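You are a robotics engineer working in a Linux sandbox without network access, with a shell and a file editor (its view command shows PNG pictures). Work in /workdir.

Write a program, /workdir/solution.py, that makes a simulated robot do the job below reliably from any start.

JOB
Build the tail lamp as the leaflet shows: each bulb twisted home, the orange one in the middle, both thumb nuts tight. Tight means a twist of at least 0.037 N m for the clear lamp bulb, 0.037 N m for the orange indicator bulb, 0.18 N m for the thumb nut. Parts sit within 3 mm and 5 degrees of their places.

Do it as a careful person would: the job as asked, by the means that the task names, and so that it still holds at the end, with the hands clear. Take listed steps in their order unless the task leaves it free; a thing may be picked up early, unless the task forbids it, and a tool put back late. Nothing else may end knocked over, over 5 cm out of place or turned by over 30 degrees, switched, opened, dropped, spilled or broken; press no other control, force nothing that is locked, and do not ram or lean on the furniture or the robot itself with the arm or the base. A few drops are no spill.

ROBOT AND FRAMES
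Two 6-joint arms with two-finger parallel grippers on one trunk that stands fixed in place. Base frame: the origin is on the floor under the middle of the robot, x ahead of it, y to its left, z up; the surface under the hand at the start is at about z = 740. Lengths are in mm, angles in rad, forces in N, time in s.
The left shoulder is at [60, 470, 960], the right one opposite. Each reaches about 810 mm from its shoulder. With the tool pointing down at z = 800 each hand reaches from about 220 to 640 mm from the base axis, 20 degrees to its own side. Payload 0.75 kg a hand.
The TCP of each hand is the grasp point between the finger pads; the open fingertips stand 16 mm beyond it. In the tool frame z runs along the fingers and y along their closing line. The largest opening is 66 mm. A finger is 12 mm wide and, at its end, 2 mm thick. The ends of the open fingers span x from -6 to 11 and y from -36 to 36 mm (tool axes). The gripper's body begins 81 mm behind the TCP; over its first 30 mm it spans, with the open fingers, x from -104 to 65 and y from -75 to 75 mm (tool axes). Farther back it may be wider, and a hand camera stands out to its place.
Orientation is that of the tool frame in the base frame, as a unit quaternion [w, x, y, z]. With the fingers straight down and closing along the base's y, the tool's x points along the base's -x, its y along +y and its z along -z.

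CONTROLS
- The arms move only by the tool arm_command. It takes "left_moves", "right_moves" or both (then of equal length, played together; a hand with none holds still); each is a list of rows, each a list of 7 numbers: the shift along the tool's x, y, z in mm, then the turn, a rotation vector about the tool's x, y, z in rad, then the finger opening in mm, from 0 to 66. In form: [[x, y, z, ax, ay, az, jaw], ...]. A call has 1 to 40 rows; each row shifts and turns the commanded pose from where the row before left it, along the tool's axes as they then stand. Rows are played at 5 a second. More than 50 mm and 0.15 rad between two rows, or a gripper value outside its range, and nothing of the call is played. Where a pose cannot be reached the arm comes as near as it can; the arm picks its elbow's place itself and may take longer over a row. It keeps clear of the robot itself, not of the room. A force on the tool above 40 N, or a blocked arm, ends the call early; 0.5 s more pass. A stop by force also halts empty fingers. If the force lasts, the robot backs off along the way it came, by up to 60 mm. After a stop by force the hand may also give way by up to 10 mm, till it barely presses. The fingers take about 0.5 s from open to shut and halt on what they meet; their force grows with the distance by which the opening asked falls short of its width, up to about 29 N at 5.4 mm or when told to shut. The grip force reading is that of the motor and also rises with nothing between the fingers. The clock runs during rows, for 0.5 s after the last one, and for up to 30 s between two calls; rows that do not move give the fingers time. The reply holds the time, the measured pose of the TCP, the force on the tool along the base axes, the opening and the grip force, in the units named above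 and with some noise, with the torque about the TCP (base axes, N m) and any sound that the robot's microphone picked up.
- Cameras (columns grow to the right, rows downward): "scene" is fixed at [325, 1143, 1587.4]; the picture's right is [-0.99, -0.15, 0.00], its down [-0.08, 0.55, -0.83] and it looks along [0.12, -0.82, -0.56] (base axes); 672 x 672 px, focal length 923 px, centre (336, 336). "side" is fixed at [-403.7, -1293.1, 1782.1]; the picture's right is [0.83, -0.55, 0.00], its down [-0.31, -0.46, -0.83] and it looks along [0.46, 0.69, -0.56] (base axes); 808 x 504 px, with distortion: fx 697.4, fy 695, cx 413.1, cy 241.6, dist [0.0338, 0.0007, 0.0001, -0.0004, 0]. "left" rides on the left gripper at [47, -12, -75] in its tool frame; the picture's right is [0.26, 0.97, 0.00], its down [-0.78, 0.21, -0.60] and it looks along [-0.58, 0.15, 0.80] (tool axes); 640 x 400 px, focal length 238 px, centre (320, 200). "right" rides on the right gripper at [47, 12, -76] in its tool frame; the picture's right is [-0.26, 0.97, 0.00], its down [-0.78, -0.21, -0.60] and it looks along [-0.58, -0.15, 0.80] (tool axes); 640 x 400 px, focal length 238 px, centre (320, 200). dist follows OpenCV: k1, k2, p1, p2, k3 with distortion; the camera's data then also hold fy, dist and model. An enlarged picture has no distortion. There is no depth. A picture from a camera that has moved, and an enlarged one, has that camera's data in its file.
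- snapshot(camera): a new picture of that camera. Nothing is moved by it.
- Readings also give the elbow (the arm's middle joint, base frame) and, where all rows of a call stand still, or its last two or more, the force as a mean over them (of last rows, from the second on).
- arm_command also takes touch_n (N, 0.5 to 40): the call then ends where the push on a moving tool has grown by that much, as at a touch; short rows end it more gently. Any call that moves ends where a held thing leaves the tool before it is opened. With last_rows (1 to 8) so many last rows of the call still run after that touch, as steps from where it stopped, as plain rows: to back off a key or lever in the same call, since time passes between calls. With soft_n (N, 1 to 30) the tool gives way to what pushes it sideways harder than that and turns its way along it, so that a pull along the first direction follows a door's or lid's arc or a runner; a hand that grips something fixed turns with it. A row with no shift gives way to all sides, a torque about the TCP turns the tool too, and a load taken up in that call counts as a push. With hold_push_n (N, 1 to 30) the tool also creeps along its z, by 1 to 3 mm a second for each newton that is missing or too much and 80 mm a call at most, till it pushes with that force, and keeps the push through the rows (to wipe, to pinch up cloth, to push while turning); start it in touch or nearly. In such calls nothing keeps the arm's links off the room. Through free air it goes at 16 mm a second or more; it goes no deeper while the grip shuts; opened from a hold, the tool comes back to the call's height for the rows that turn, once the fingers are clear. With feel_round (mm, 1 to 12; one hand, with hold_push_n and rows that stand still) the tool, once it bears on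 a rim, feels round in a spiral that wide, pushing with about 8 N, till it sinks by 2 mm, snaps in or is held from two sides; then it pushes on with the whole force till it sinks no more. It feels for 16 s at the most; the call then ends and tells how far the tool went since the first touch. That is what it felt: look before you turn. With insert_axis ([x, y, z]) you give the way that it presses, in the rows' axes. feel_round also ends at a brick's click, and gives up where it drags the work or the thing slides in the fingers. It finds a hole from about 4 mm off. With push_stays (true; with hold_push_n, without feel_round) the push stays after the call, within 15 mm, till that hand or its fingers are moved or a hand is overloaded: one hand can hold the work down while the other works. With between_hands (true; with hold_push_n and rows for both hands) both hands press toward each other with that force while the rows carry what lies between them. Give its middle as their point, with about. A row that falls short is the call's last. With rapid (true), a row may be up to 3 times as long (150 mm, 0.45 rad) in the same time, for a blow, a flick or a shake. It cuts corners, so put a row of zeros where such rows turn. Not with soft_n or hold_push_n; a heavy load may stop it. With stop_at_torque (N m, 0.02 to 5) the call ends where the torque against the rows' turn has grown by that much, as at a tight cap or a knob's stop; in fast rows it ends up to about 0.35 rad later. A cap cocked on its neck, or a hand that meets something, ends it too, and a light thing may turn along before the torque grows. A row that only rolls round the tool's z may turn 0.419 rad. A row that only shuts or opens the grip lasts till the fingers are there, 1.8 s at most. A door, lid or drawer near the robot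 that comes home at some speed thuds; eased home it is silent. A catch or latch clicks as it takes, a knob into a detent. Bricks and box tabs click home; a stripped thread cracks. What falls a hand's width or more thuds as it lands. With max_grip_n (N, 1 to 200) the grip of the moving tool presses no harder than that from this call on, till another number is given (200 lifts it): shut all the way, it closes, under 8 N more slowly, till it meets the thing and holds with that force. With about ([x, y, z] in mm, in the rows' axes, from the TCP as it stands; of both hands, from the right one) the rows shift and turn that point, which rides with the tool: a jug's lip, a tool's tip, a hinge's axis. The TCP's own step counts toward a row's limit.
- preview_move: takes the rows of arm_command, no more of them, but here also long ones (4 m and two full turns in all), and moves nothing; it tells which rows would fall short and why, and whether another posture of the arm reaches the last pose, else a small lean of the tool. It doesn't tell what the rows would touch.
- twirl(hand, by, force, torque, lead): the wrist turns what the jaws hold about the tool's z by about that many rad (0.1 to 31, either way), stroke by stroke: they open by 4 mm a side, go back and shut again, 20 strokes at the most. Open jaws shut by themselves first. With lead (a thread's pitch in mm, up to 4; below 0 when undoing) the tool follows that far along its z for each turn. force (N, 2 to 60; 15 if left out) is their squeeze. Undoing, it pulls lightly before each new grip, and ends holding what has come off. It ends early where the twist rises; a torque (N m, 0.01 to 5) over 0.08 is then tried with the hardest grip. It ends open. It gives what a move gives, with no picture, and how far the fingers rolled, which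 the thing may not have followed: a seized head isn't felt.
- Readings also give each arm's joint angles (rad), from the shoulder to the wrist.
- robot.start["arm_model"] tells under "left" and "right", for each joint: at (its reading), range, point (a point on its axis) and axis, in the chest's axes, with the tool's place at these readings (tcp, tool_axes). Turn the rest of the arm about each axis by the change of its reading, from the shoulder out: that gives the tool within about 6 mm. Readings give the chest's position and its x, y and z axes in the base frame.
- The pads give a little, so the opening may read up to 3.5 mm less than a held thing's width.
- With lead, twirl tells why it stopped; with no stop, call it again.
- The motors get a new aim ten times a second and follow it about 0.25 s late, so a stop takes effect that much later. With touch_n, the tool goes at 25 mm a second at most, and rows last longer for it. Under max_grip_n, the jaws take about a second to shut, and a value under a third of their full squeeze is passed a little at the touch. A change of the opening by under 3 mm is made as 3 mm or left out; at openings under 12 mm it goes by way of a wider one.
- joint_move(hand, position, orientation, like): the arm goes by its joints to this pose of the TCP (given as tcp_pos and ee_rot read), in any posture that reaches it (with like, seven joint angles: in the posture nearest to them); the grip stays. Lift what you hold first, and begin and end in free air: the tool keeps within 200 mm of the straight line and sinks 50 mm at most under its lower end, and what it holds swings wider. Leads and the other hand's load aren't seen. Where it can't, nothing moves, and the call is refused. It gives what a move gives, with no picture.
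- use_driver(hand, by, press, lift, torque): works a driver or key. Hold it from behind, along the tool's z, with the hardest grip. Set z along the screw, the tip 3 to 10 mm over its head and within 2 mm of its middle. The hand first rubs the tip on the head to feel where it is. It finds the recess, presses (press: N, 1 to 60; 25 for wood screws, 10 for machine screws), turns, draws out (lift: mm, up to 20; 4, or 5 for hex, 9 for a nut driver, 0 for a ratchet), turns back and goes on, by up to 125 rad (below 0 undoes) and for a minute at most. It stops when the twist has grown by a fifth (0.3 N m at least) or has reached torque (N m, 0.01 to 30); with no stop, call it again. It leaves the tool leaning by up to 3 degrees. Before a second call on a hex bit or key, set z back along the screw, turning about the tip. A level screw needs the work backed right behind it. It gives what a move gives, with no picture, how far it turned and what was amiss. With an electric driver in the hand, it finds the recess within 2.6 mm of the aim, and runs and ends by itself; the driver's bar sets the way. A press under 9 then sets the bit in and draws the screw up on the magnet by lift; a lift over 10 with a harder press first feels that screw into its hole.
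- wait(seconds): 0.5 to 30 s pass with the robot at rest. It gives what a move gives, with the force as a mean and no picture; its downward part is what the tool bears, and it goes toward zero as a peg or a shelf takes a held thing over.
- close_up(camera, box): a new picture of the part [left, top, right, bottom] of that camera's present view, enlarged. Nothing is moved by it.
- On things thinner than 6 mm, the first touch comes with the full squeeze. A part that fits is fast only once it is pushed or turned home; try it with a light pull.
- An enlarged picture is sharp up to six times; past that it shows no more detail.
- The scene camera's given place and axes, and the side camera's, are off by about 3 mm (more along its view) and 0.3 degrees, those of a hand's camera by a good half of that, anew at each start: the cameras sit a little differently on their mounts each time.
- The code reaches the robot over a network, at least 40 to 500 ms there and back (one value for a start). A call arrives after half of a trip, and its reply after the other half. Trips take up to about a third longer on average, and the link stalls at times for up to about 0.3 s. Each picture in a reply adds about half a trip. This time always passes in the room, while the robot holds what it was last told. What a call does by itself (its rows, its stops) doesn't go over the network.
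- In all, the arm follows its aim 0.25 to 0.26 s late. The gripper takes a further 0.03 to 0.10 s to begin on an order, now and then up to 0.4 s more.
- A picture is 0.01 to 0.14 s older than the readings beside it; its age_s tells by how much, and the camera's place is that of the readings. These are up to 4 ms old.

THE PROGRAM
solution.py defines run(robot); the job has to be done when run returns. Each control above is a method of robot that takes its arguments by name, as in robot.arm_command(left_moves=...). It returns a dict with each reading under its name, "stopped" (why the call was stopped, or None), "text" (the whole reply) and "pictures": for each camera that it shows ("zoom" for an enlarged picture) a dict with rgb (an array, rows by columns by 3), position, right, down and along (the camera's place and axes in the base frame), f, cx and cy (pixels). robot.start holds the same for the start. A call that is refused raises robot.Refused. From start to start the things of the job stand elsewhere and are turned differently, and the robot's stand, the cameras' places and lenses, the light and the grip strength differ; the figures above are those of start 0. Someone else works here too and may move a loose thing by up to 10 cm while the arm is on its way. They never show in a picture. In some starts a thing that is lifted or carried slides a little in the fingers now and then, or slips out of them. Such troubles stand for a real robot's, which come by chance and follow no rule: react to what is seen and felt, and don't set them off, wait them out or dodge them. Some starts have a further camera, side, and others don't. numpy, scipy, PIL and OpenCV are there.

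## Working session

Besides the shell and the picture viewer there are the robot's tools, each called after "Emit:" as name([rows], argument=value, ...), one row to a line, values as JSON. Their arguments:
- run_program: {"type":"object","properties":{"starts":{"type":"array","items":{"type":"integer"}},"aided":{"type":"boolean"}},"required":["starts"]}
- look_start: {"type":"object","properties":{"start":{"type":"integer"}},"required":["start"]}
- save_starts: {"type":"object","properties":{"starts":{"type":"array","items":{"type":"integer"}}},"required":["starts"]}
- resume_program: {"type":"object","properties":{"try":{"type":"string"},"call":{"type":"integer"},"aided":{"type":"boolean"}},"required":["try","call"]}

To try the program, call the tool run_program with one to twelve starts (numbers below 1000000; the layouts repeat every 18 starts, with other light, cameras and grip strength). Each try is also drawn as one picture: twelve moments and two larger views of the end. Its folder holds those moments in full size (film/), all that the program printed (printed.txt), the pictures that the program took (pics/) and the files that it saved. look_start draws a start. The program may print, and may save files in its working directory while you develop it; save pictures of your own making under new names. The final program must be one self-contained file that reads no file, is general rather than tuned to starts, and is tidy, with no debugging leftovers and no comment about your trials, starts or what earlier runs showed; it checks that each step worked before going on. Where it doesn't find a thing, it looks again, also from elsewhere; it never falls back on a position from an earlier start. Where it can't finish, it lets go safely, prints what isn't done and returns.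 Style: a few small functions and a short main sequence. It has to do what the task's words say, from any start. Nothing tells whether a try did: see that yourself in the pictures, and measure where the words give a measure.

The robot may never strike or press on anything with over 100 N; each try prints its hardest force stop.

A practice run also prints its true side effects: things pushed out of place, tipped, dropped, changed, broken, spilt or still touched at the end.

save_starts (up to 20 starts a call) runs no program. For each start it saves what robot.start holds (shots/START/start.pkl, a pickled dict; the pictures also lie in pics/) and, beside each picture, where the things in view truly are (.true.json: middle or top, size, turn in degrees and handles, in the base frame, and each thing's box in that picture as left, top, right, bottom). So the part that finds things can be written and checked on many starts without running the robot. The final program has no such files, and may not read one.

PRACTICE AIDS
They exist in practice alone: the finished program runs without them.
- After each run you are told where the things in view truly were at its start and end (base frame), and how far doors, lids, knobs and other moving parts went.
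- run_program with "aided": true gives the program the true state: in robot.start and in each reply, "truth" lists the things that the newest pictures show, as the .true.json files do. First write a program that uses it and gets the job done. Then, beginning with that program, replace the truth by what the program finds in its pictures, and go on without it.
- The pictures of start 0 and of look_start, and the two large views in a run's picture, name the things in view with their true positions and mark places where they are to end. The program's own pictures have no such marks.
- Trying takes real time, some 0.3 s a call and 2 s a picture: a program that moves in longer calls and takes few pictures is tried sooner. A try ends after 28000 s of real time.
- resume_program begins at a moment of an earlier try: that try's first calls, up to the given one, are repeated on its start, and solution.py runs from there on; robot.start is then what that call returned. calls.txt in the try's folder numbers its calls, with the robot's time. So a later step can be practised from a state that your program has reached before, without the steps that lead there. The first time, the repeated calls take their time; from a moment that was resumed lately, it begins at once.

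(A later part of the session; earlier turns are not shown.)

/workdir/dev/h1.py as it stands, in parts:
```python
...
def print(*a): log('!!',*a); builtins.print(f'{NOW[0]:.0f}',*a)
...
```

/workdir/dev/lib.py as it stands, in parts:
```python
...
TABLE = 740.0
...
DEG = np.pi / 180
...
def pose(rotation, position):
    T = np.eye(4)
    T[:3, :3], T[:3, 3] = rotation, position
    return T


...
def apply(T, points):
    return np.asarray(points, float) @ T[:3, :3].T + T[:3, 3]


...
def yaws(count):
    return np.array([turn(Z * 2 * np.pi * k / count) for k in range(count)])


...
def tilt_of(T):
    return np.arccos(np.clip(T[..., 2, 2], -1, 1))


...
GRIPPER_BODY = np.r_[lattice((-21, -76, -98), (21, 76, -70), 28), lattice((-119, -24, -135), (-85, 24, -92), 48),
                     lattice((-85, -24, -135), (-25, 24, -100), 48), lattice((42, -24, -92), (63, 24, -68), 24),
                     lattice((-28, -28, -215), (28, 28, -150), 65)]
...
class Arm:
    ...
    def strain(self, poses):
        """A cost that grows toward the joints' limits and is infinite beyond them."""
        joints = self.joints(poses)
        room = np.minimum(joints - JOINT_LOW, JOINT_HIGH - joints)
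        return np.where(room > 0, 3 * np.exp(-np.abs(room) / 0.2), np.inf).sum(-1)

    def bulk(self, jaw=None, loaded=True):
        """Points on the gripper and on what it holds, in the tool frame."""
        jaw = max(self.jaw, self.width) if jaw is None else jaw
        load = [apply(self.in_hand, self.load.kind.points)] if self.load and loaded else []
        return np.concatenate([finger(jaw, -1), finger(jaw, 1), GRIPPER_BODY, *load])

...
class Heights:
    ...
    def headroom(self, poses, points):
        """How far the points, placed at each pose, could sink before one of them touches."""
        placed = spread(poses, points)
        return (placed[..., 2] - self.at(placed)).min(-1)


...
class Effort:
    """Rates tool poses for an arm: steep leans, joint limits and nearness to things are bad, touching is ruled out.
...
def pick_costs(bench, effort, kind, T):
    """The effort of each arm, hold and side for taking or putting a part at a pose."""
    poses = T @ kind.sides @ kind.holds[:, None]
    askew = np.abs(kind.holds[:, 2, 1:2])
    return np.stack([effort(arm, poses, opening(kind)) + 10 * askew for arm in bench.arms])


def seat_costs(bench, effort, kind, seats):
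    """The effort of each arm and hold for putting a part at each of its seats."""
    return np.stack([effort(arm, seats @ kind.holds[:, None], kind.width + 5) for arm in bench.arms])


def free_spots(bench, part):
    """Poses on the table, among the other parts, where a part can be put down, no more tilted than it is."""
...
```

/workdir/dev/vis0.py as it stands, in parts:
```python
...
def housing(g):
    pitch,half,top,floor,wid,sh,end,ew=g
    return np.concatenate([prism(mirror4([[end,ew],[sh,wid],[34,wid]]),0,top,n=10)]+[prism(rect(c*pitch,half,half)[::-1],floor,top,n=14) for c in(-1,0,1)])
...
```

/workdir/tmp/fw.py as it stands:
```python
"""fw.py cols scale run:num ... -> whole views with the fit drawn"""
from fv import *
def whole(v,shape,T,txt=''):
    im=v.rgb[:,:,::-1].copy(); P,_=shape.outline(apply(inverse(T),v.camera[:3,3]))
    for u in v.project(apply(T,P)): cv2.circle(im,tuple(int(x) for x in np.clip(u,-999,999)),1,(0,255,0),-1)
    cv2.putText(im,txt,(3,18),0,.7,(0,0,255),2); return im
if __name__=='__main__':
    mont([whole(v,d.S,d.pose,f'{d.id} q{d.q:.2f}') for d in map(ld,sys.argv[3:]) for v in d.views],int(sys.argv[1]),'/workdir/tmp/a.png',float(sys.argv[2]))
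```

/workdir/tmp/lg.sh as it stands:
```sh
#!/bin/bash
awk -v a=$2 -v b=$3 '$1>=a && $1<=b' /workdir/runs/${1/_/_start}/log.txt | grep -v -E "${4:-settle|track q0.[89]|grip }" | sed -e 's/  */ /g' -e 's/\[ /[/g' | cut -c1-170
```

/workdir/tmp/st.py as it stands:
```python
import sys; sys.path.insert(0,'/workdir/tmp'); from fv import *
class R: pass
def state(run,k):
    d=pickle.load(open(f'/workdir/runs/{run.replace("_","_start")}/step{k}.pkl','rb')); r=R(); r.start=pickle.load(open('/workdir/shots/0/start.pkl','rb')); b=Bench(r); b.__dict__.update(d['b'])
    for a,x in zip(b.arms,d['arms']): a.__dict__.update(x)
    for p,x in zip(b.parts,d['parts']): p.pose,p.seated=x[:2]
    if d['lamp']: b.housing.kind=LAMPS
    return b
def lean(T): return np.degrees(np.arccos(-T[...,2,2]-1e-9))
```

```bash
cd /workdir; tmp/lg.sh 049_549453 2000 4500 | cut -c1-150
```

```text
 2004 refit_load bezel q0.91 n258 at [481. -39.7 763.2] d [0.2 -0.4 0.1 -0.1 0.1 -0.2] true [479. -39. 768.] y-105 t0 #110
 2010 !! mount, bezel: TEST DROP at [435.4 -9.2 759.8]
 2033 track q0.59 n105 d [0. 0. -0. 0. 0. -0.1] true [242. 134. 763.] y-87 t0 #111
 2084 fallen bezel True q0.88 n1291 at [474.8 -35.1 743.7] t0 true [474. -35. 744.] y-104 t0 #112
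 2084 confirm q0.87 n805 at [474.8 -35.2 743.8] t0 #113
 2084 plan left q [-0.9 1.2 0.8 0.4 0.8 2.2] lean 27.0 None
 2102 pick bezel q0.87 n228 at [474.9 -34.9 739.2] d [-0.4 -0. -0.6 -0.1 0. -0.2] true [474. -35. 744.] y-104 t0 #114
 2120 refit_load bezel q0.93 n255 at [473.2 -33.5 764. ] d [-0.5 -0.3 -1. 0.4 0.2 -0.2] true [472. -34. 770.] y-105 t0 #115
 2128 !! mount, bezel: TEST DROP at [397.6 39.6 825.8]
 2145 track q0.59 n142 d [0.3 0.3 0.2 -0. 0. 0.1] true [242. 134. 763.] y-87 t0 #116
 2182 fallen bezel True q0.86 n1254 at [421.6 56.3 754.7] t4 true [420. 57. 756.] y-22 t4 #117
 2182 confirm q0.86 n826 at [421.5 56.2 754.9] t5 #118
 2182 plan left q [-0.7 1. 1.3 -0.7 0.9 -1.5] lean 25.0 None
 2187 pick bezel q0.78 n190 at [420.9 56.3 750.7] d [-0.3 0. -0.2 0. -0. 0. ] true [420. 57. 756.] y-22 t4 #119
 2202 refit_load bezel q0.95 n211 at [420.4 56.1 777.5] d [0.8 0.4 -0.2 -0.2 0. 0.1] true [420. 56. 783.] y-22 t5 #120
 2211 ~~ stopped in row 31 (left hand): the held thing left the tool; the commanded pose is now the measured one 
 2211 !! mount, bezel: the bezel slipped out of the fingers
 2222 track q0.53 n125 d [-0.1 -0.5 -0. 0. 0. -0. ] true [242. 134. 763.] y-87 t0 #121
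 2227 cand HOUSINGS [243.7 125.1] 0.54/0.79 0.26/0.52 0.22/0.48 #122
 2239 cand HOUSINGS [245.6 125. ] 0.13/0.50 0.08/0.33 0.06/0.21 #123
 2242 cand HOUSINGS [245.4 124.6] 0.12/0.41 0.08/0.35 0.05/0.18 #124
 2246 cand HOUSINGS [244. 124.8] 0.19/0.59 0.08/0.27 0.08/0.30 #125
 2249 cand HOUSINGS [244. 124.6] 0.23/0.62 0.12/0.39 0.12/0.38 #126
 2254 cand HOUSINGS [243.5 124.7] 0.23/0.62 0.13/0.42 0.08/0.23 #127
 2257 cand HOUSINGS [243.3 124.8] 0.29/0.63 0.25/0.52 0.20/0.48 #128
 2439 cand HOUSINGS [244. 125.] 0.25/0.61 0.13/0.38 0.09/0.27 #129
 2443 cand HOUSINGS [243.7 124.9] 0.47/0.78 0.26/0.51 0.26/0.56 #130
 2492 fallen bezel True q0.90 n1183 at [282.3 60. 795.9] t21 true [281. 61. 797.] y-154 t21 #131
 2492 confirm q0.87 n804 at [282. 60.2 795.6] t21 #132
 2492 plan left q [-0.8 0.8 1.5 -0.5 0.9 0.6] lean 32.0 None
 2495 pick bezel q0.90 n398 at [280.8 60. 792. ] d [-0.1 0.2 0.2 0.1 -0. 0. ] true [281. 61. 797.] y-154 t21 #133
 2505 refit_load bezel q0.86 n203 at [281. 61.7 821.6] d [0. -0.3 0.8 0.3 -0.2 -0.4] true [281. 62. 826.] y-154 t21 #134
 2512 refit_load bezel q0.82 n193 at [248.2 125.7 815.8] d [-0.1 0.1 -0.2 0. 0.2 -0. ] true [247. 126. 821.] y-87 t1 #135
 2523 lower 2x [1.4 -1.5 -0.3 -0.3 -0.3 -0.1] Fz 2.2 q [-1.2 0.5 2. 0.5 0.7 -1.6]
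 2534 track q0.49 n105 d [-1.3 -0. -0.4 -0. -0. -0.3] true [242. 135. 763.] y-87 t0 #136
 2544 track q0.43 n109 d [-1.4 0.1 -0.5 -0. 0. -0.2] true [242. 135. 763.] y-87 t0 #137
 2549 cand LAMPS [243.8 125.2] 0.40/0.69 0.25/0.59 0.21/0.51 #138
 2554 sits bezel q0.38 n351 at [243.8 125.9 761.2] d [-0.9 0.1 -0.9 0.6 0.2 -0.3] true [243. 126. 766.] y-87 t0 #139
 2554 !! mount, bezel: the bezel is not seen where it should be
 2571 track q0.56 n114 d [-1.3 -0. -0.2 -0. -0. 0.1] true [242. 135. 763.] y-87 t0 #140
 2604 fallen bezel False q0.38 n558 at [243.7 125.7 765.4] t0 true [243. 126. 766.] y-87 t0 #141
 2604 confirm q0.11 n100 at [180.9 200.3 824.2] t53 #142
 2648 fallen bezel False q0.58 n550 at [243.7 125.6 765.3] t0 true [243. 126. 766.] y-87 t0 #143
 2648 confirm q0.39 n394 at [243.6 125.9 765.1] t0 #144
 2688 fallen bezel False q0.55 n660 at [244. 125.7 765.5] t0 true [243. 126. 766.] y-87 t0 #145
 2688 confirm q0.38 n351 at [243.7 126. 765.4] t1 #146
 2734 fallen bezel False q0.49 n635 at [209. 281. 802.4] t40 true [243. 126. 766.] y-87 t0 #147
 2734 confirm q0.20 n213 at [207.8 280.6 802.2] t41 #148
 2769 fallen bezel False q0.51 n590 at [219.4 204.3 804. ] t31 true [243. 126. 766.] y-87 t0 #149
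 2769 confirm q0.16 n154 at [219.6 204.6 804.5] t30 #150
 2820 fallen bezel False q0.40 n492 at [215.5 -30.2 801.6] t46 true [243. 126. 766.] y-87 t0 #151
 2820 confirm q0.08 n67 at [215.4 -31.5 802. ] t46 #152
 2868 fallen bezel False q0.60 n730 at [243.6 125.7 765. ] t0 true [243. 126. 766.] y-87 t0 #153
 2868 confirm q0.35 n353 at [243.4 125.9 765.4] t1 #154
 3057 fallen bezel False q0.50 n709 at [667.5 159.8 745.5] t60 true [243. 126. 766.] y-87 t0 #155
 3108 fallen bezel False q0.51 n781 at [690.5 198.3 714.5] t66 true [243. 126. 766.] y-87 t0 #156
 3108 confirm q0.30 n273 at [669.4 220.1 771.9] t66 #157
 3129 fallen bezel False q0.59 n851 at [656.9 51. 711.3] t69 true [243. 126. 766.] y-87 t0 #158
 3216 fallen bezel False q0.57 n917 at [648.3 63. 739.6] t68 true [243. 126. 766.] y-87 t0 #159
 3216 confirm q0.26 n249 at [637.7 73.1 771.9] t68 #160
 3235 fallen bezel False q0.47 n616 at [642.9 37. 739.1] t63 true [243. 126. 766.] y-87 t0 #161
 3266 fallen bezel False q0.52 n640 at [662. 82.1 718.2] t66 true [243. 126. 766.] y-87 t0 #162
 3318 fallen bezel False q0.38 n451 at [669.3 183.3 777.8] t82 true [243. 126. 766.] y-87 t0 #163
 3318 confirm q0.42 n381 at [632.4 80.7 774.6] t61 #164
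 3318 !! mount, bezel: the bezel is nowhere to be seen
 3334 track q0.76 n172 d [0.6 0.1 -0.2 -0. 0.1 -0.1] true [242. 135. 763.] y-87 t0 #165
 3381 fallen bezel False q0.42 n573 at [244. 125.7 765.5] t0 true [243. 126. 766.] y-87 t0 #166
 3381 confirm q0.37 n341 at [243.7 125.9 765.3] t1 #167
 3422 fallen bezel False q0.58 n435 at [243.9 125.6 765.1] t0 true [243. 126. 766.] y-87 t0 #168
 3422 confirm q0.37 n339 at [243.9 125.9 765.2] t0 #169
 3457 fallen bezel False q0.55 n582 at [243.8 125.3 765.8] t0 true [243. 126. 766.] y-87 t0 #170
 3457 confirm q0.38 n347 at [243.8 126. 765.2] t1 #171
 3491 fallen bezel False q0.49 n725 at [209. 266.9 802.9] t40 true [243. 126. 766.] y-87 t0 #172
 3491 confirm q0.17 n146 at [209. 266.1 803.5] t38 #173
 3526 fallen bezel False q0.44 n603 at [209.5 196.3 811.2] t29 true [243. 126. 766.] y-87 t0 #174
 3526 confirm q0.26 n278 at [209.6 196.7 811.4] t29 #175
 3567 fallen bezel False q0.60 n699 at [243.5 125.5 765.4] t0 true [243. 126. 766.] y-87 t0 #176
 3567 confirm q0.40 n354 at [243.9 126.1 765.1] t1 #177
 3606 fallen bezel False q0.66 n764 at [243.6 125.6 765.2] t0 true [243. 126. 766.] y-87 t0 #178
 3606 confirm q0.37 n371 at [243.6 125.8 765.2] t0 #179
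 3800 fallen bezel False q0.51 n684 at [669.9 154.7 739.6] t60 true [243. 126. 766.] y-87 t0 #180
 3827 fallen bezel False q0.55 n671 at [642.5 77.5 762.1] t68 true [243. 126. 766.] y-87 t0 #181
 3872 fallen bezel False q0.57 n837 at [676.6 158.8 722.8] t68 true [243. 126. 766.] y-87 t0 #182
 3872 confirm q0.31 n282 at [666.4 198.7 771.7] t69 #183
 3894 fallen bezel False q0.43 n685 at [667.4 157.2 744.7] t60 true [243. 126. 766.] y-87 t0 #184
 3944 fallen bezel False q0.56 n701 at [658.4 171.7 788.4] t74 true [243. 126. 766.] y-87 t0 #185
 3944 confirm q0.26 n255 at [242.4 125.5 770. ] t3 #186
 3987 fallen bezel False q0.56 n741 at [654.9 165.2 796.1] t74 true [243. 126. 766.] y-87 t0 #187
 3987 confirm q0.24 n237 at [247.7 126.8 770.3] t1 #188
 4030 fallen bezel True q0.52 n685 at [654.9 167.5 797.9] t74 true [243. 126. 766.] y-87 t0 #189
 4030 confirm q0.47 n430 at [657.3 168.7 789. ] t74 #190
 4030 !! mount, bezel: no hand can get at the bezel
 4039 track q0.26 n49 d [0.6 1.2 0. -0. -0. -0.3] true [242. 135. 763.] y-87 t0 #191
 4044 cand HOUSINGS [244.6 126.6] 0.21/0.44 0.18/0.42 0.15/0.36 #192
 4047 cand HOUSINGS [247.2 131.5] 0.17/0.70 0.05/0.22 0.04/0.20 #193
 4051 cand HOUSINGS [238.1 123.9] 0.11/0.33 0.10/0.37 0.09/0.30 #194
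 4055 cand HOUSINGS [253.1 122.8] 0.11/0.37 0.09/0.27 0.06/0.20 #195
 4058 cand HOUSINGS [240.3 121.4] 0.11/0.39 0.10/0.35 0.09/0.32 #196
 4062 cand HOUSINGS [255.1 128.9] 0.15/0.43 0.15/0.42 0.09/0.31 #197
 4070 cand HOUSINGS [232.6 128.1] 0.11/0.32 0.08/0.33 0.06/0.21 #198
 4250 cand HOUSINGS [245.1 129.1] 0.18/0.42 0.13/0.39 0.13/0.34 #199
 4253 cand HOUSINGS [243.9 132.5] 0.21/0.42 0.14/0.38 0.11/0.29 #200
 4256 cand HOUSINGS [244.7 123.5] 0.16/0.41 0.15/0.36 0.11/0.32 #201
 4256 !! mount, bezel: the housing is nowhere to be seen
 4265 track q0.30 n58 d [6.4 1.6 0.5 0. 0. 0.2] true [242. 135. 763.] y-87 t0 #202
 4270 cand HOUSINGS [245.1 126.2] 0.19/0.42 0.15/0.37 0.14/0.36 #203
 4273 cand HOUSINGS [247.4 131.9] 0.17/0.70 0.05/0.23 0.04/0.18 #204
 4277 cand HOUSINGS [237.8 124.1] 0.11/0.32 0.09/0.29 0.08/0.29 #205
 4280 cand HOUSINGS [253. 122.] 0.11/0.37 0.09/0.28 0.05/0.19 #206
 4284 cand HOUSINGS [240.2 121.2] 0.10/0.31 0.07/0.23 0.07/0.24 #207
 4288 cand HOUSINGS [254.8 143.7] 0.15/0.43 0.14/0.41 0.09/0.31 #208
 4291 cand HOUSINGS [245.3 138.5] 0.19/0.42 0.15/0.36 0.14/0.37 #209
 4455 cand HOUSINGS [244.8 129. ] 0.18/0.41 0.12/0.34 0.11/0.30 #210
 4458 cand HOUSINGS [245.1 127. ] 0.22/0.48 0.15/0.40 0.13/0.38 #211
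 4458 !! mount, bezel: the housing is nowhere to be seen
 4476 track q0.30 n60 d [6.3 1.9 0.6 0. 0. 0.2] true [242. 135. 763.] y-87 t0 #212
 4481 cand HOUSINGS [244.8 126.3] 0.17/0.37 0.16/0.38 0.14/0.37 #213
 4485 cand HOUSINGS [248.1 121.1] 0.15/0.62 0.09/0.37 0.06/0.27 #214
 4490 cand HOUSINGS [245.9 122.3] 0.18/0.55 0.13/0.43 0.08/0.29 #215
 4493 cand HOUSINGS [253.4 122. ] 0.12/0.39 0.09/0.29 0.04/0.16 #216
 4497 cand HOUSINGS [240.2 121.8] 0.11/0.40 0.09/0.33 0.09/0.29 #217
```

```bash
cd /workdir/tmp && python3 fw.py 2 .9 049_549453:139 049_549453:136 049_549453:121
```

```text
(no output)
```

View /workdir/tmp/a.png

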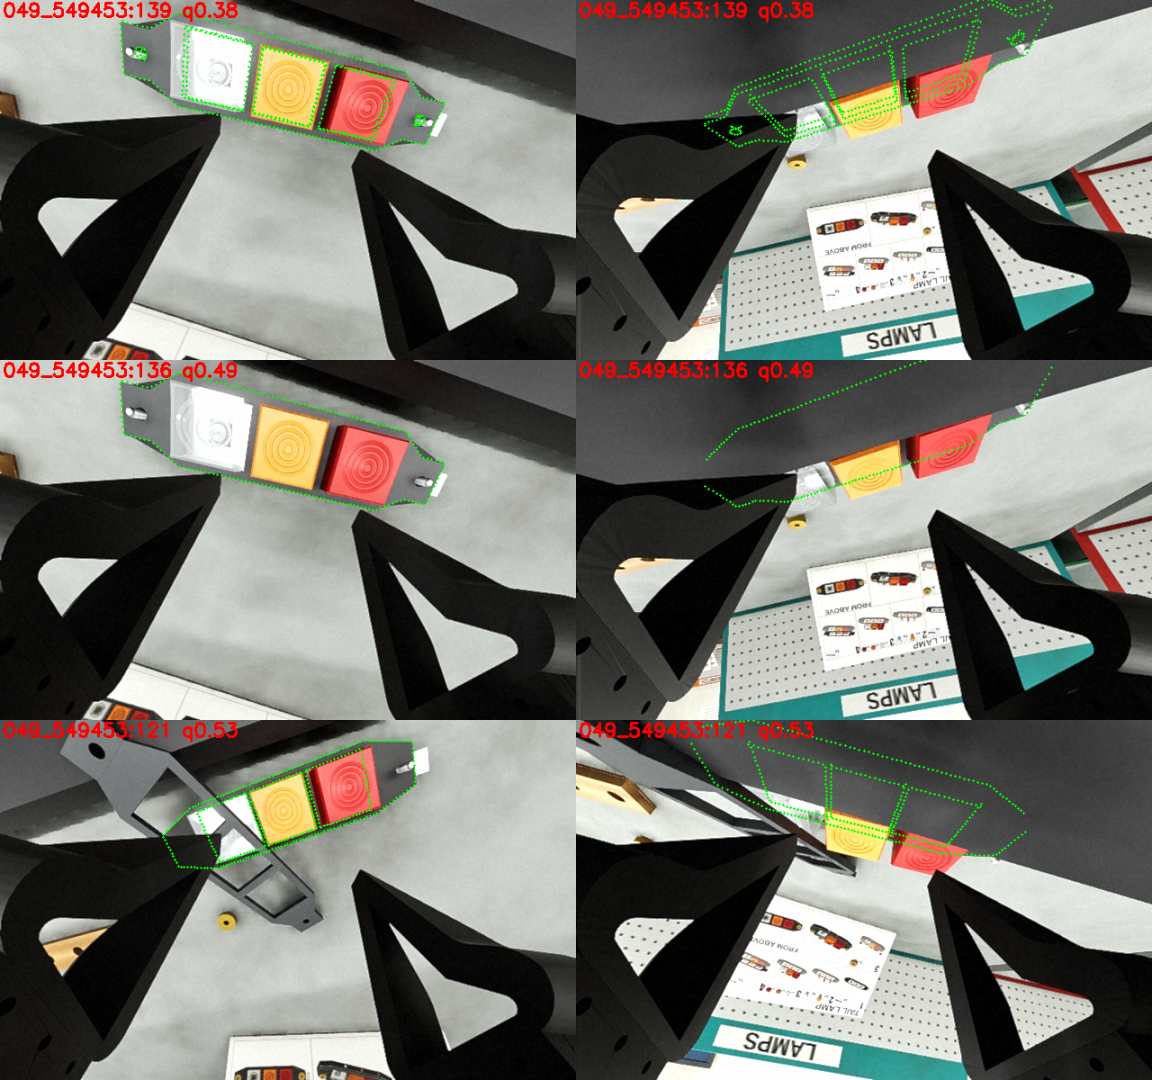

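```bash
cd /workdir; tmp/lg.sh 049_293962 1700 1901 | head -32| cut -c1-150; echo; tmp/lg.sh 049_158015 1100 1260; echo; tmp/lg.sh 049_765751 3300 3700
```

```text
 1701 sits bezel q0.53 n496 at [416.9 21.8 761.8] d [-0. 0.2 -0.3 0.6 0.1 0.1] true [413. 21. 766.] y-88 t0 #108
 1701 home True [-0.2 0.1 -0.2] t1
 1702 == 11 mount nut (call 916) 226MB
 1714 cand NUTS [306. -420.7] 0.91/0.94 0.13/0.33 0.09/0.29 #109
 1720 plan right q [0.2 0.6 2.1 -0. 0.8 -0. ] lean 18.0 None
 1724 pick nut q0.86 n74 at [306. -420.8 739.9] d [-0.1 -0.1 -0.1 -0. -0. 0.1] true [300. -420. 748.] y44 t0 #110
 1735 refit_load nut q0.86 n51 at [308.8 -420.3 770.7] d [0.8 -0.3 -0.8 2.9 -3. -0.6] true [303. -420. 779.] y44 t1 #111
 1739 !! mount, nut: TEST DROP at [354.7 -298.4 775.4]
 1762 track q0.79 n174 d [-0. -0.2 0.1 0. 0. 0. ] true [414. 12. 763.] y92 t0 #112
 1806 fallen nut True q0.84 n240 at [370. -339.3 754.9] t135 true [365. -339. 755.] y117 t135 #113
 1806 confirm q0.79 n150 at [370. -339.6 755. ] t136 #114
 1806 plan right q [0.6 0.7 1.8 -0.3 0.9 -2.6] lean 96.0 [314.4 -210. 97. ]
 1818 pick nut q0.92 n69 at [364.3 -339.7 760.7] d [-0.2 0.2 -0.1 0.7 0.3 -0.8] true [365. -339. 755.] y117 t135 #115
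 1827 refit_load nut q0.74 n29 at [365. -340.9 790.4] d [1.1 1.3 0.7 -0.8 7.9 -0.4] true [364. -341. 784.] y117 t134 #116
 1846 lower 9x [-1.3 -0.8 -0.5 -0.1 0.3 0.1] Fz 8.6 q [0.6 0.7 1.8 0.4 0.9 0.8]
 1880 fallen nut True q0.95 n190 at [314.1 -203.4 752.6] t91 true [309. -203. 753.] y-122 t90 #117
 1880 confirm q0.93 n132 at [314.3 -203.6 752.7] t91 #118
 1880 plan right q [1.2 0.8 1.8 -0.9 0.9 2.4] lean 143.0 None
 1883 pick nut q0.93 n79 at [321. -207.8 752.9] d [0. 0. 0. 0.2 -0. -0. ] true [309. -203. 753.] y-122 t90 #119
 1892 refit_load nut q0.76 n45 at [322.2 -206.3 782.2] d [-0.2 0.8 0.3 1.9 -0.1 -1. ] true [310. -203. 783.] y-122 t90 #120
 1898 refit_load nut q0.90 n53 at [426.8 -108.9 805.1] d [-0.3 1.5 0.9 -0.1 -0.2 0.2] true [422. -110. 814.] y-165 t2 #121
 1901 start_nut housing q0.00 n0 at [422.2 -113.2 740. ] d [0. 0. 0. 0. 0. 0.] true [414. 12. 763.] y92 t0 #122
 1901 !! mount, nut: the housing is not seen where it should be
 1901 !! mount, nut: the nut cannot be put in place as it is held
 1901 !! mount, nut: the nut cannot be put in place as it is held
 1901 !! mount, nut: the nut cannot be put in place as it is held
 1901 !! mount, nut: the nut cannot be put in place as it is held
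 1901 !! mount, nut: the nut cannot be put in place as it is held
 1901 !! mount, nut: the nut cannot be put in place as it is held
 1901 !! mount, nut: the nut cannot be put in place as it is held
 1901 !! mount, nut: the nut cannot be put in place as it is held

 1100 refit_load red lens q0.87 n274 at [642.6 143.6 762.6] d [0.2 0.7 -0.2 0.3 0.3 0.1] true [639. 141. 787.] y-64 t1 #57
 1106 !! mount, red lens: TEST DROP at [468.6 24.4 798.9]
 1180 fallen red lens True q0.74 n359 at [538.9 34.4 772.5] t84 true [544. 32. 774.] y-83 t83 #59
 1180 confirm q0.79 n252 at [538.9 34.5 772.3] t83 #60
 1180 !! mount, red lens: no hand can get at the red lens
 1252 fallen red lens True q0.80 n362 at [539.1 34.5 772.1] t83 true [544. 32. 774.] y-83 t83 #62
 1252 confirm q0.74 n238 at [538.7 34.5 772.1] t83 #63
 1252 !! mount, red lens: no hand can get at the red lens

 3310 refit_load nut q0.82 n31 at [388. -181.9 767.6] d [0.1 -1.5 -0.2 0.2 0.6 0.1] true [384. -182. 776.] y8 t0 #167
 3315 !! mount, nut: TEST DROP at [395.9 -16.1 828.7]
 3342 track q0.79 n176 d [0. -0.7 0.4 0. 0.1 -0. ] true [373. 12. 763.] y78 t0 #168
 3401 fallen nut True q0.62 n151 at [432.4 11.7 746.2] t2 true [430. 9. 748.] y157 t0 #169
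 3401 confirm q0.64 n106 at [432.5 11.9 746.6] t4 #170
 3401 !! mount, nut: no hand can get at the nut
 3414 track q0.70 n112 d [-0. -0.5 0.1 -0. -0.1 0.1] true [373. 12. 763.] y78 t0 #171
 3455 fallen nut True q0.74 n181 at [432.8 11.3 746.8] t2 true [430. 9. 748.] y157 t0 #172
 3455 confirm q0.63 n104 at [432.5 11.9 747.2] t6 #173
 3455 !! mount, nut: no hand can get at the nut
 3475 track q0.73 n156 d [0.2 0.7 -0.2 -0. -0. -0.3] true [373. 12. 763.] y78 t0 #174
 3524 fallen nut True q0.69 n169 at [432.4 11.1 746.5] t1 true [430. 9. 748.] y157 t0 #175
 3524 confirm q0.55 n90 at [432.3 11.3 747.4] t2 #176
 3524 !! mount, nut: no hand can get at the nut
 3534 track q0.77 n138 d [-0.1 -0.5 -0. -0.1 0. 0.1] true [373. 12. 763.] y78 t0 #177
 3580 fallen nut True q0.67 n165 at [432.4 11.3 746.7] t1 true [430. 9. 748.] y157 t0 #178
 3580 confirm q0.61 n101 at [432.7 11.7 746.9] t3 #179
 3580 !! mount, nut: no hand can get at the nut
 3591 track q0.77 n139 d [-0.2 0.1 0.3 0. 0.1 0. ] true [373. 12. 763.] y78 t0 #180
 3628 fallen nut True q0.88 n218 at [432.6 11.3 746.6] t1 true [430. 9. 748.] y157 t0 #181
 3628 confirm q0.73 n121 at [432.6 11.5 746.5] t1 #182
 3628 plan left q [-0.9 1.3 0.5 0. 1.3 -0.7] lean 1.0 None
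 3633 pick nut q0.74 n65 at [432.7 11.2 738.5] d [0. -0.1 -0. -0. 0. -0.4] true [430. 9. 748.] y157 t0 #183
 3648 refit_load nut q0.90 n52 at [433.1 11.7 762.7] d [-0.2 -0.5 -0.5 1.1 0.5 -0.1] true [430. 10. 773.] y157 t0 #184
 3654 refit_load nut q0.91 n53 at [404.6 144.4 798.8] d [0.6 0.6 -0. -0.2 0.3 0. ] true [402. 143. 808.] y68 t0 #185
 3658 start_nut housing q0.87 n47 at [404.9 153.9 740. ] d [0.2 0.6 -0. -0. -0. 0.1] true [373. 12. 763.] y78 t0 #186
 3676 lower 5x [0.5 -0.1 0.9 0.1 -0.2 -0.1] Fz 3.0 q [-0.7 0.8 1.4 -0. 1. 1.1]
 3693 sits nut q0.96 n159 at [404.3 153.3 777.2] d [-0. 0.4 -0.5 0.6 0.1 0.2] true [402. 152. 786.] y68 t0 #188
 3693 home True [0.2 -0.6 -0.4] t1
 3695 == 14 tighten nut (call 1587) 225MB
```

```bash
cd /workdir/tmp; python3 fw.py 3 .8 049_293962:122 049_293962:121 049_293962:119 049_158015:59
```

```text
(no output)
```

View /workdir/tmp/a.png

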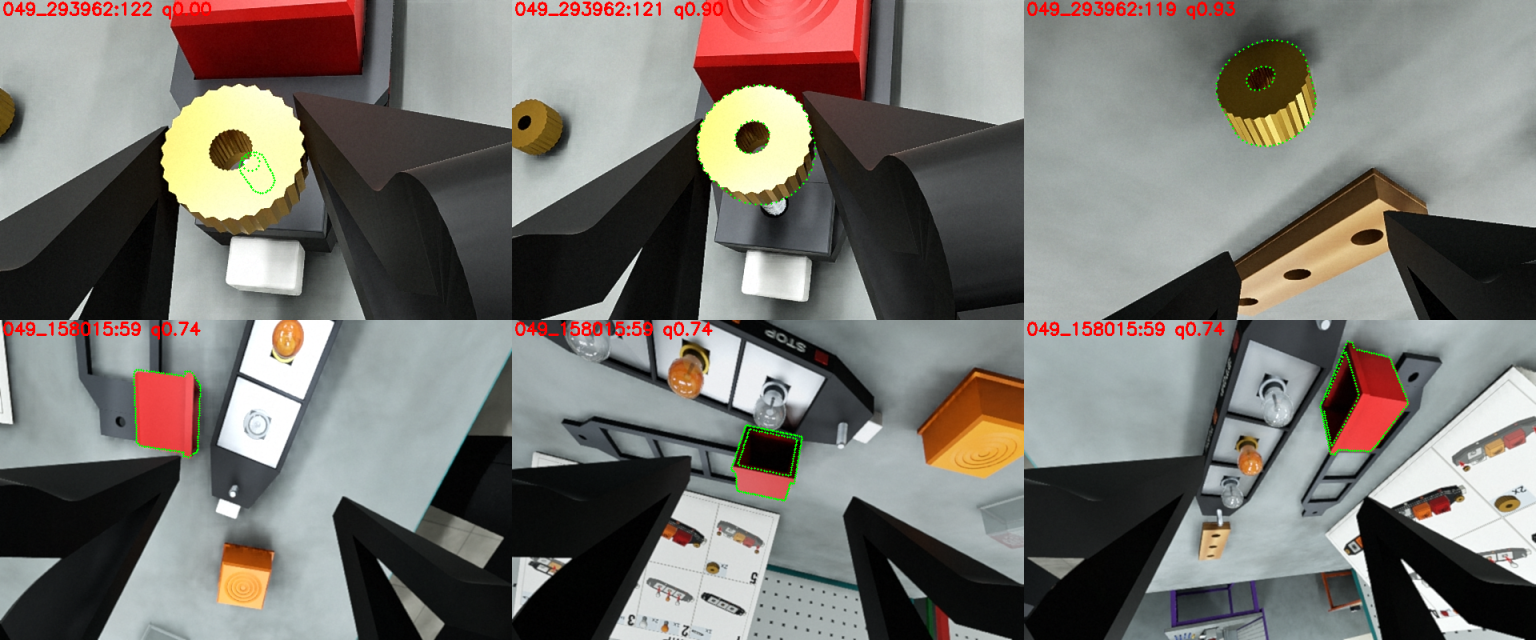

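```bash
cd /workdir/tmp && cat > q16.py <<'E'
from st import *
d=ld('049_158015:59'); b=state('049_158015',7); part=b.parts[d.k]; part.pose=ld('049_158015:60').pose; print(part.pose.round(2), b.front,b.back)
e=Effort(b,part); c=pick_costs(b,e,part.kind,part.pose); print(c.shape,c.min((1,2)),np.argwhere(np.isfinite(c)).tolist())
seats=b.housing.pose@part.home@yaws(2); s=seat_costs(b,e,part.kind,seats).min(-1); print(s)
spots=free_spots(b,part); print(len(spots),np.unique((tilt_of(spots)/DEG).round(),return_counts=True))
for arm in b.arms:
  for h in range(12,48):
    for k in range(4):
        T=part.pose@part.kind.sides[k]@part.kind.holds[h]
        if lean(T)<50: print(arm.side,h,k,lean(T).round(),arm.strain(T).round(1),e.close.headroom(T,arm.bulk(66)).round(1), (b.back-apply(T,GRIPPER_BODY)[:,0]+(apply(T,GRIPPER_BODY)[:,2]-TABLE)/2).min().round())
E
python3 q16.py | head -70
```

```text
[[ -0.1  -0.1   1.  525.3]
 [  1.   -0.    0.1  32.8]
 [  0.    1.    0.1 770.7]
 [  0.    0.    0.    1. ]] 286.0797106911188 687.6411922950132
(2, 48, 4) [3.5 inf] [[0, 21, 1], [0, 22, 1], [0, 23, 1], [0, 24, 1], [0, 39, 3]]
[[2.6 2.1 1.7 1.5 1.7 3.3 inf 2.9 1.6 1.5 1.7 inf 1.8 inf inf inf inf inf inf inf inf inf inf inf inf inf inf inf inf inf inf inf inf inf inf inf inf inf inf inf inf inf inf inf inf 5.6 3.4 2.4]
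 [3.  2.4 2.  1.8 2.8 inf inf inf 2.8 1.9 1.9 2.2 2.1 2.5 inf inf inf inf inf inf inf inf inf inf inf inf inf inf inf inf inf inf inf inf inf inf inf inf inf inf inf inf inf inf inf 9.4 3.7 2.7]]
360 (array([ 0., 30.]), array([180, 180]))
left 12 1 45.0 inf 23.1 42.0
left 13 1 37.0 inf 23.1 62.0
left 14 1 29.0 inf 23.3 76.0
left 15 1 20.0 inf 22.8 91.0
left 16 1 11.0 inf 24.3 106.0
left 17 1 2.0 inf 25.5 122.0
left 18 1 7.0 inf 25.1 139.0
left 19 1 16.0 inf 24.4 156.0
left 20 1 25.0 inf 24.0 172.0
left 21 1 34.0 3.8 23.5 189.0
left 22 1 42.0 2.8 14.9 202.0
left 23 1 48.0 2.6 7.9 212.0
left 24 1 45.0 2.3 2.2 218.0
left 38 3 43.0 2.8 -5.0 206.0
left 39 3 34.0 4.0 9.9 179.0
left 40 3 25.0 inf 23.5 152.0
left 41 3 16.0 inf 24.1 125.0
left 42 3 7.0 inf 25.0 98.0
left 43 3 2.0 inf 25.5 72.0
left 44 3 11.0 inf 24.7 49.0
left 45 3 20.0 inf 24.1 28.0
left 46 3 28.0 inf 23.8 10.0
left 47 3 34.0 inf 23.7 -5.0
right 12 1 45.0 inf 23.1 42.0
right 13 1 37.0 inf 23.1 62.0
right 14 1 29.0 inf 23.3 76.0
right 15 1 20.0 inf 22.8 91.0
right 16 1 11.0 inf 24.3 106.0
right 17 1 2.0 inf 25.5 122.0
right 18 1 7.0 inf 25.1 139.0
right 19 1 16.0 inf 24.4 156.0
right 20 1 25.0 inf 24.0 172.0
right 21 1 34.0 inf 23.5 189.0
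right 22 1 42.0 inf 14.9 202.0
right 23 1 48.0 inf 7.9 212.0
right 24 1 45.0 inf 2.2 218.0
right 38 3 43.0 inf -5.0 206.0
right 39 3 34.0 inf 9.9 179.0
right 40 3 25.0 inf 23.5 152.0
right 41 3 16.0 inf 24.1 125.0
right 42 3 7.0 inf 25.0 98.0
right 43 3 2.0 inf 25.5 72.0
right 44 3 11.0 inf 24.7 49.0
right 45 3 20.0 inf 24.1 28.0
right 46 3 28.0 inf 23.8 10.0
right 47 3 34.0 inf 23.7 -5.0
```

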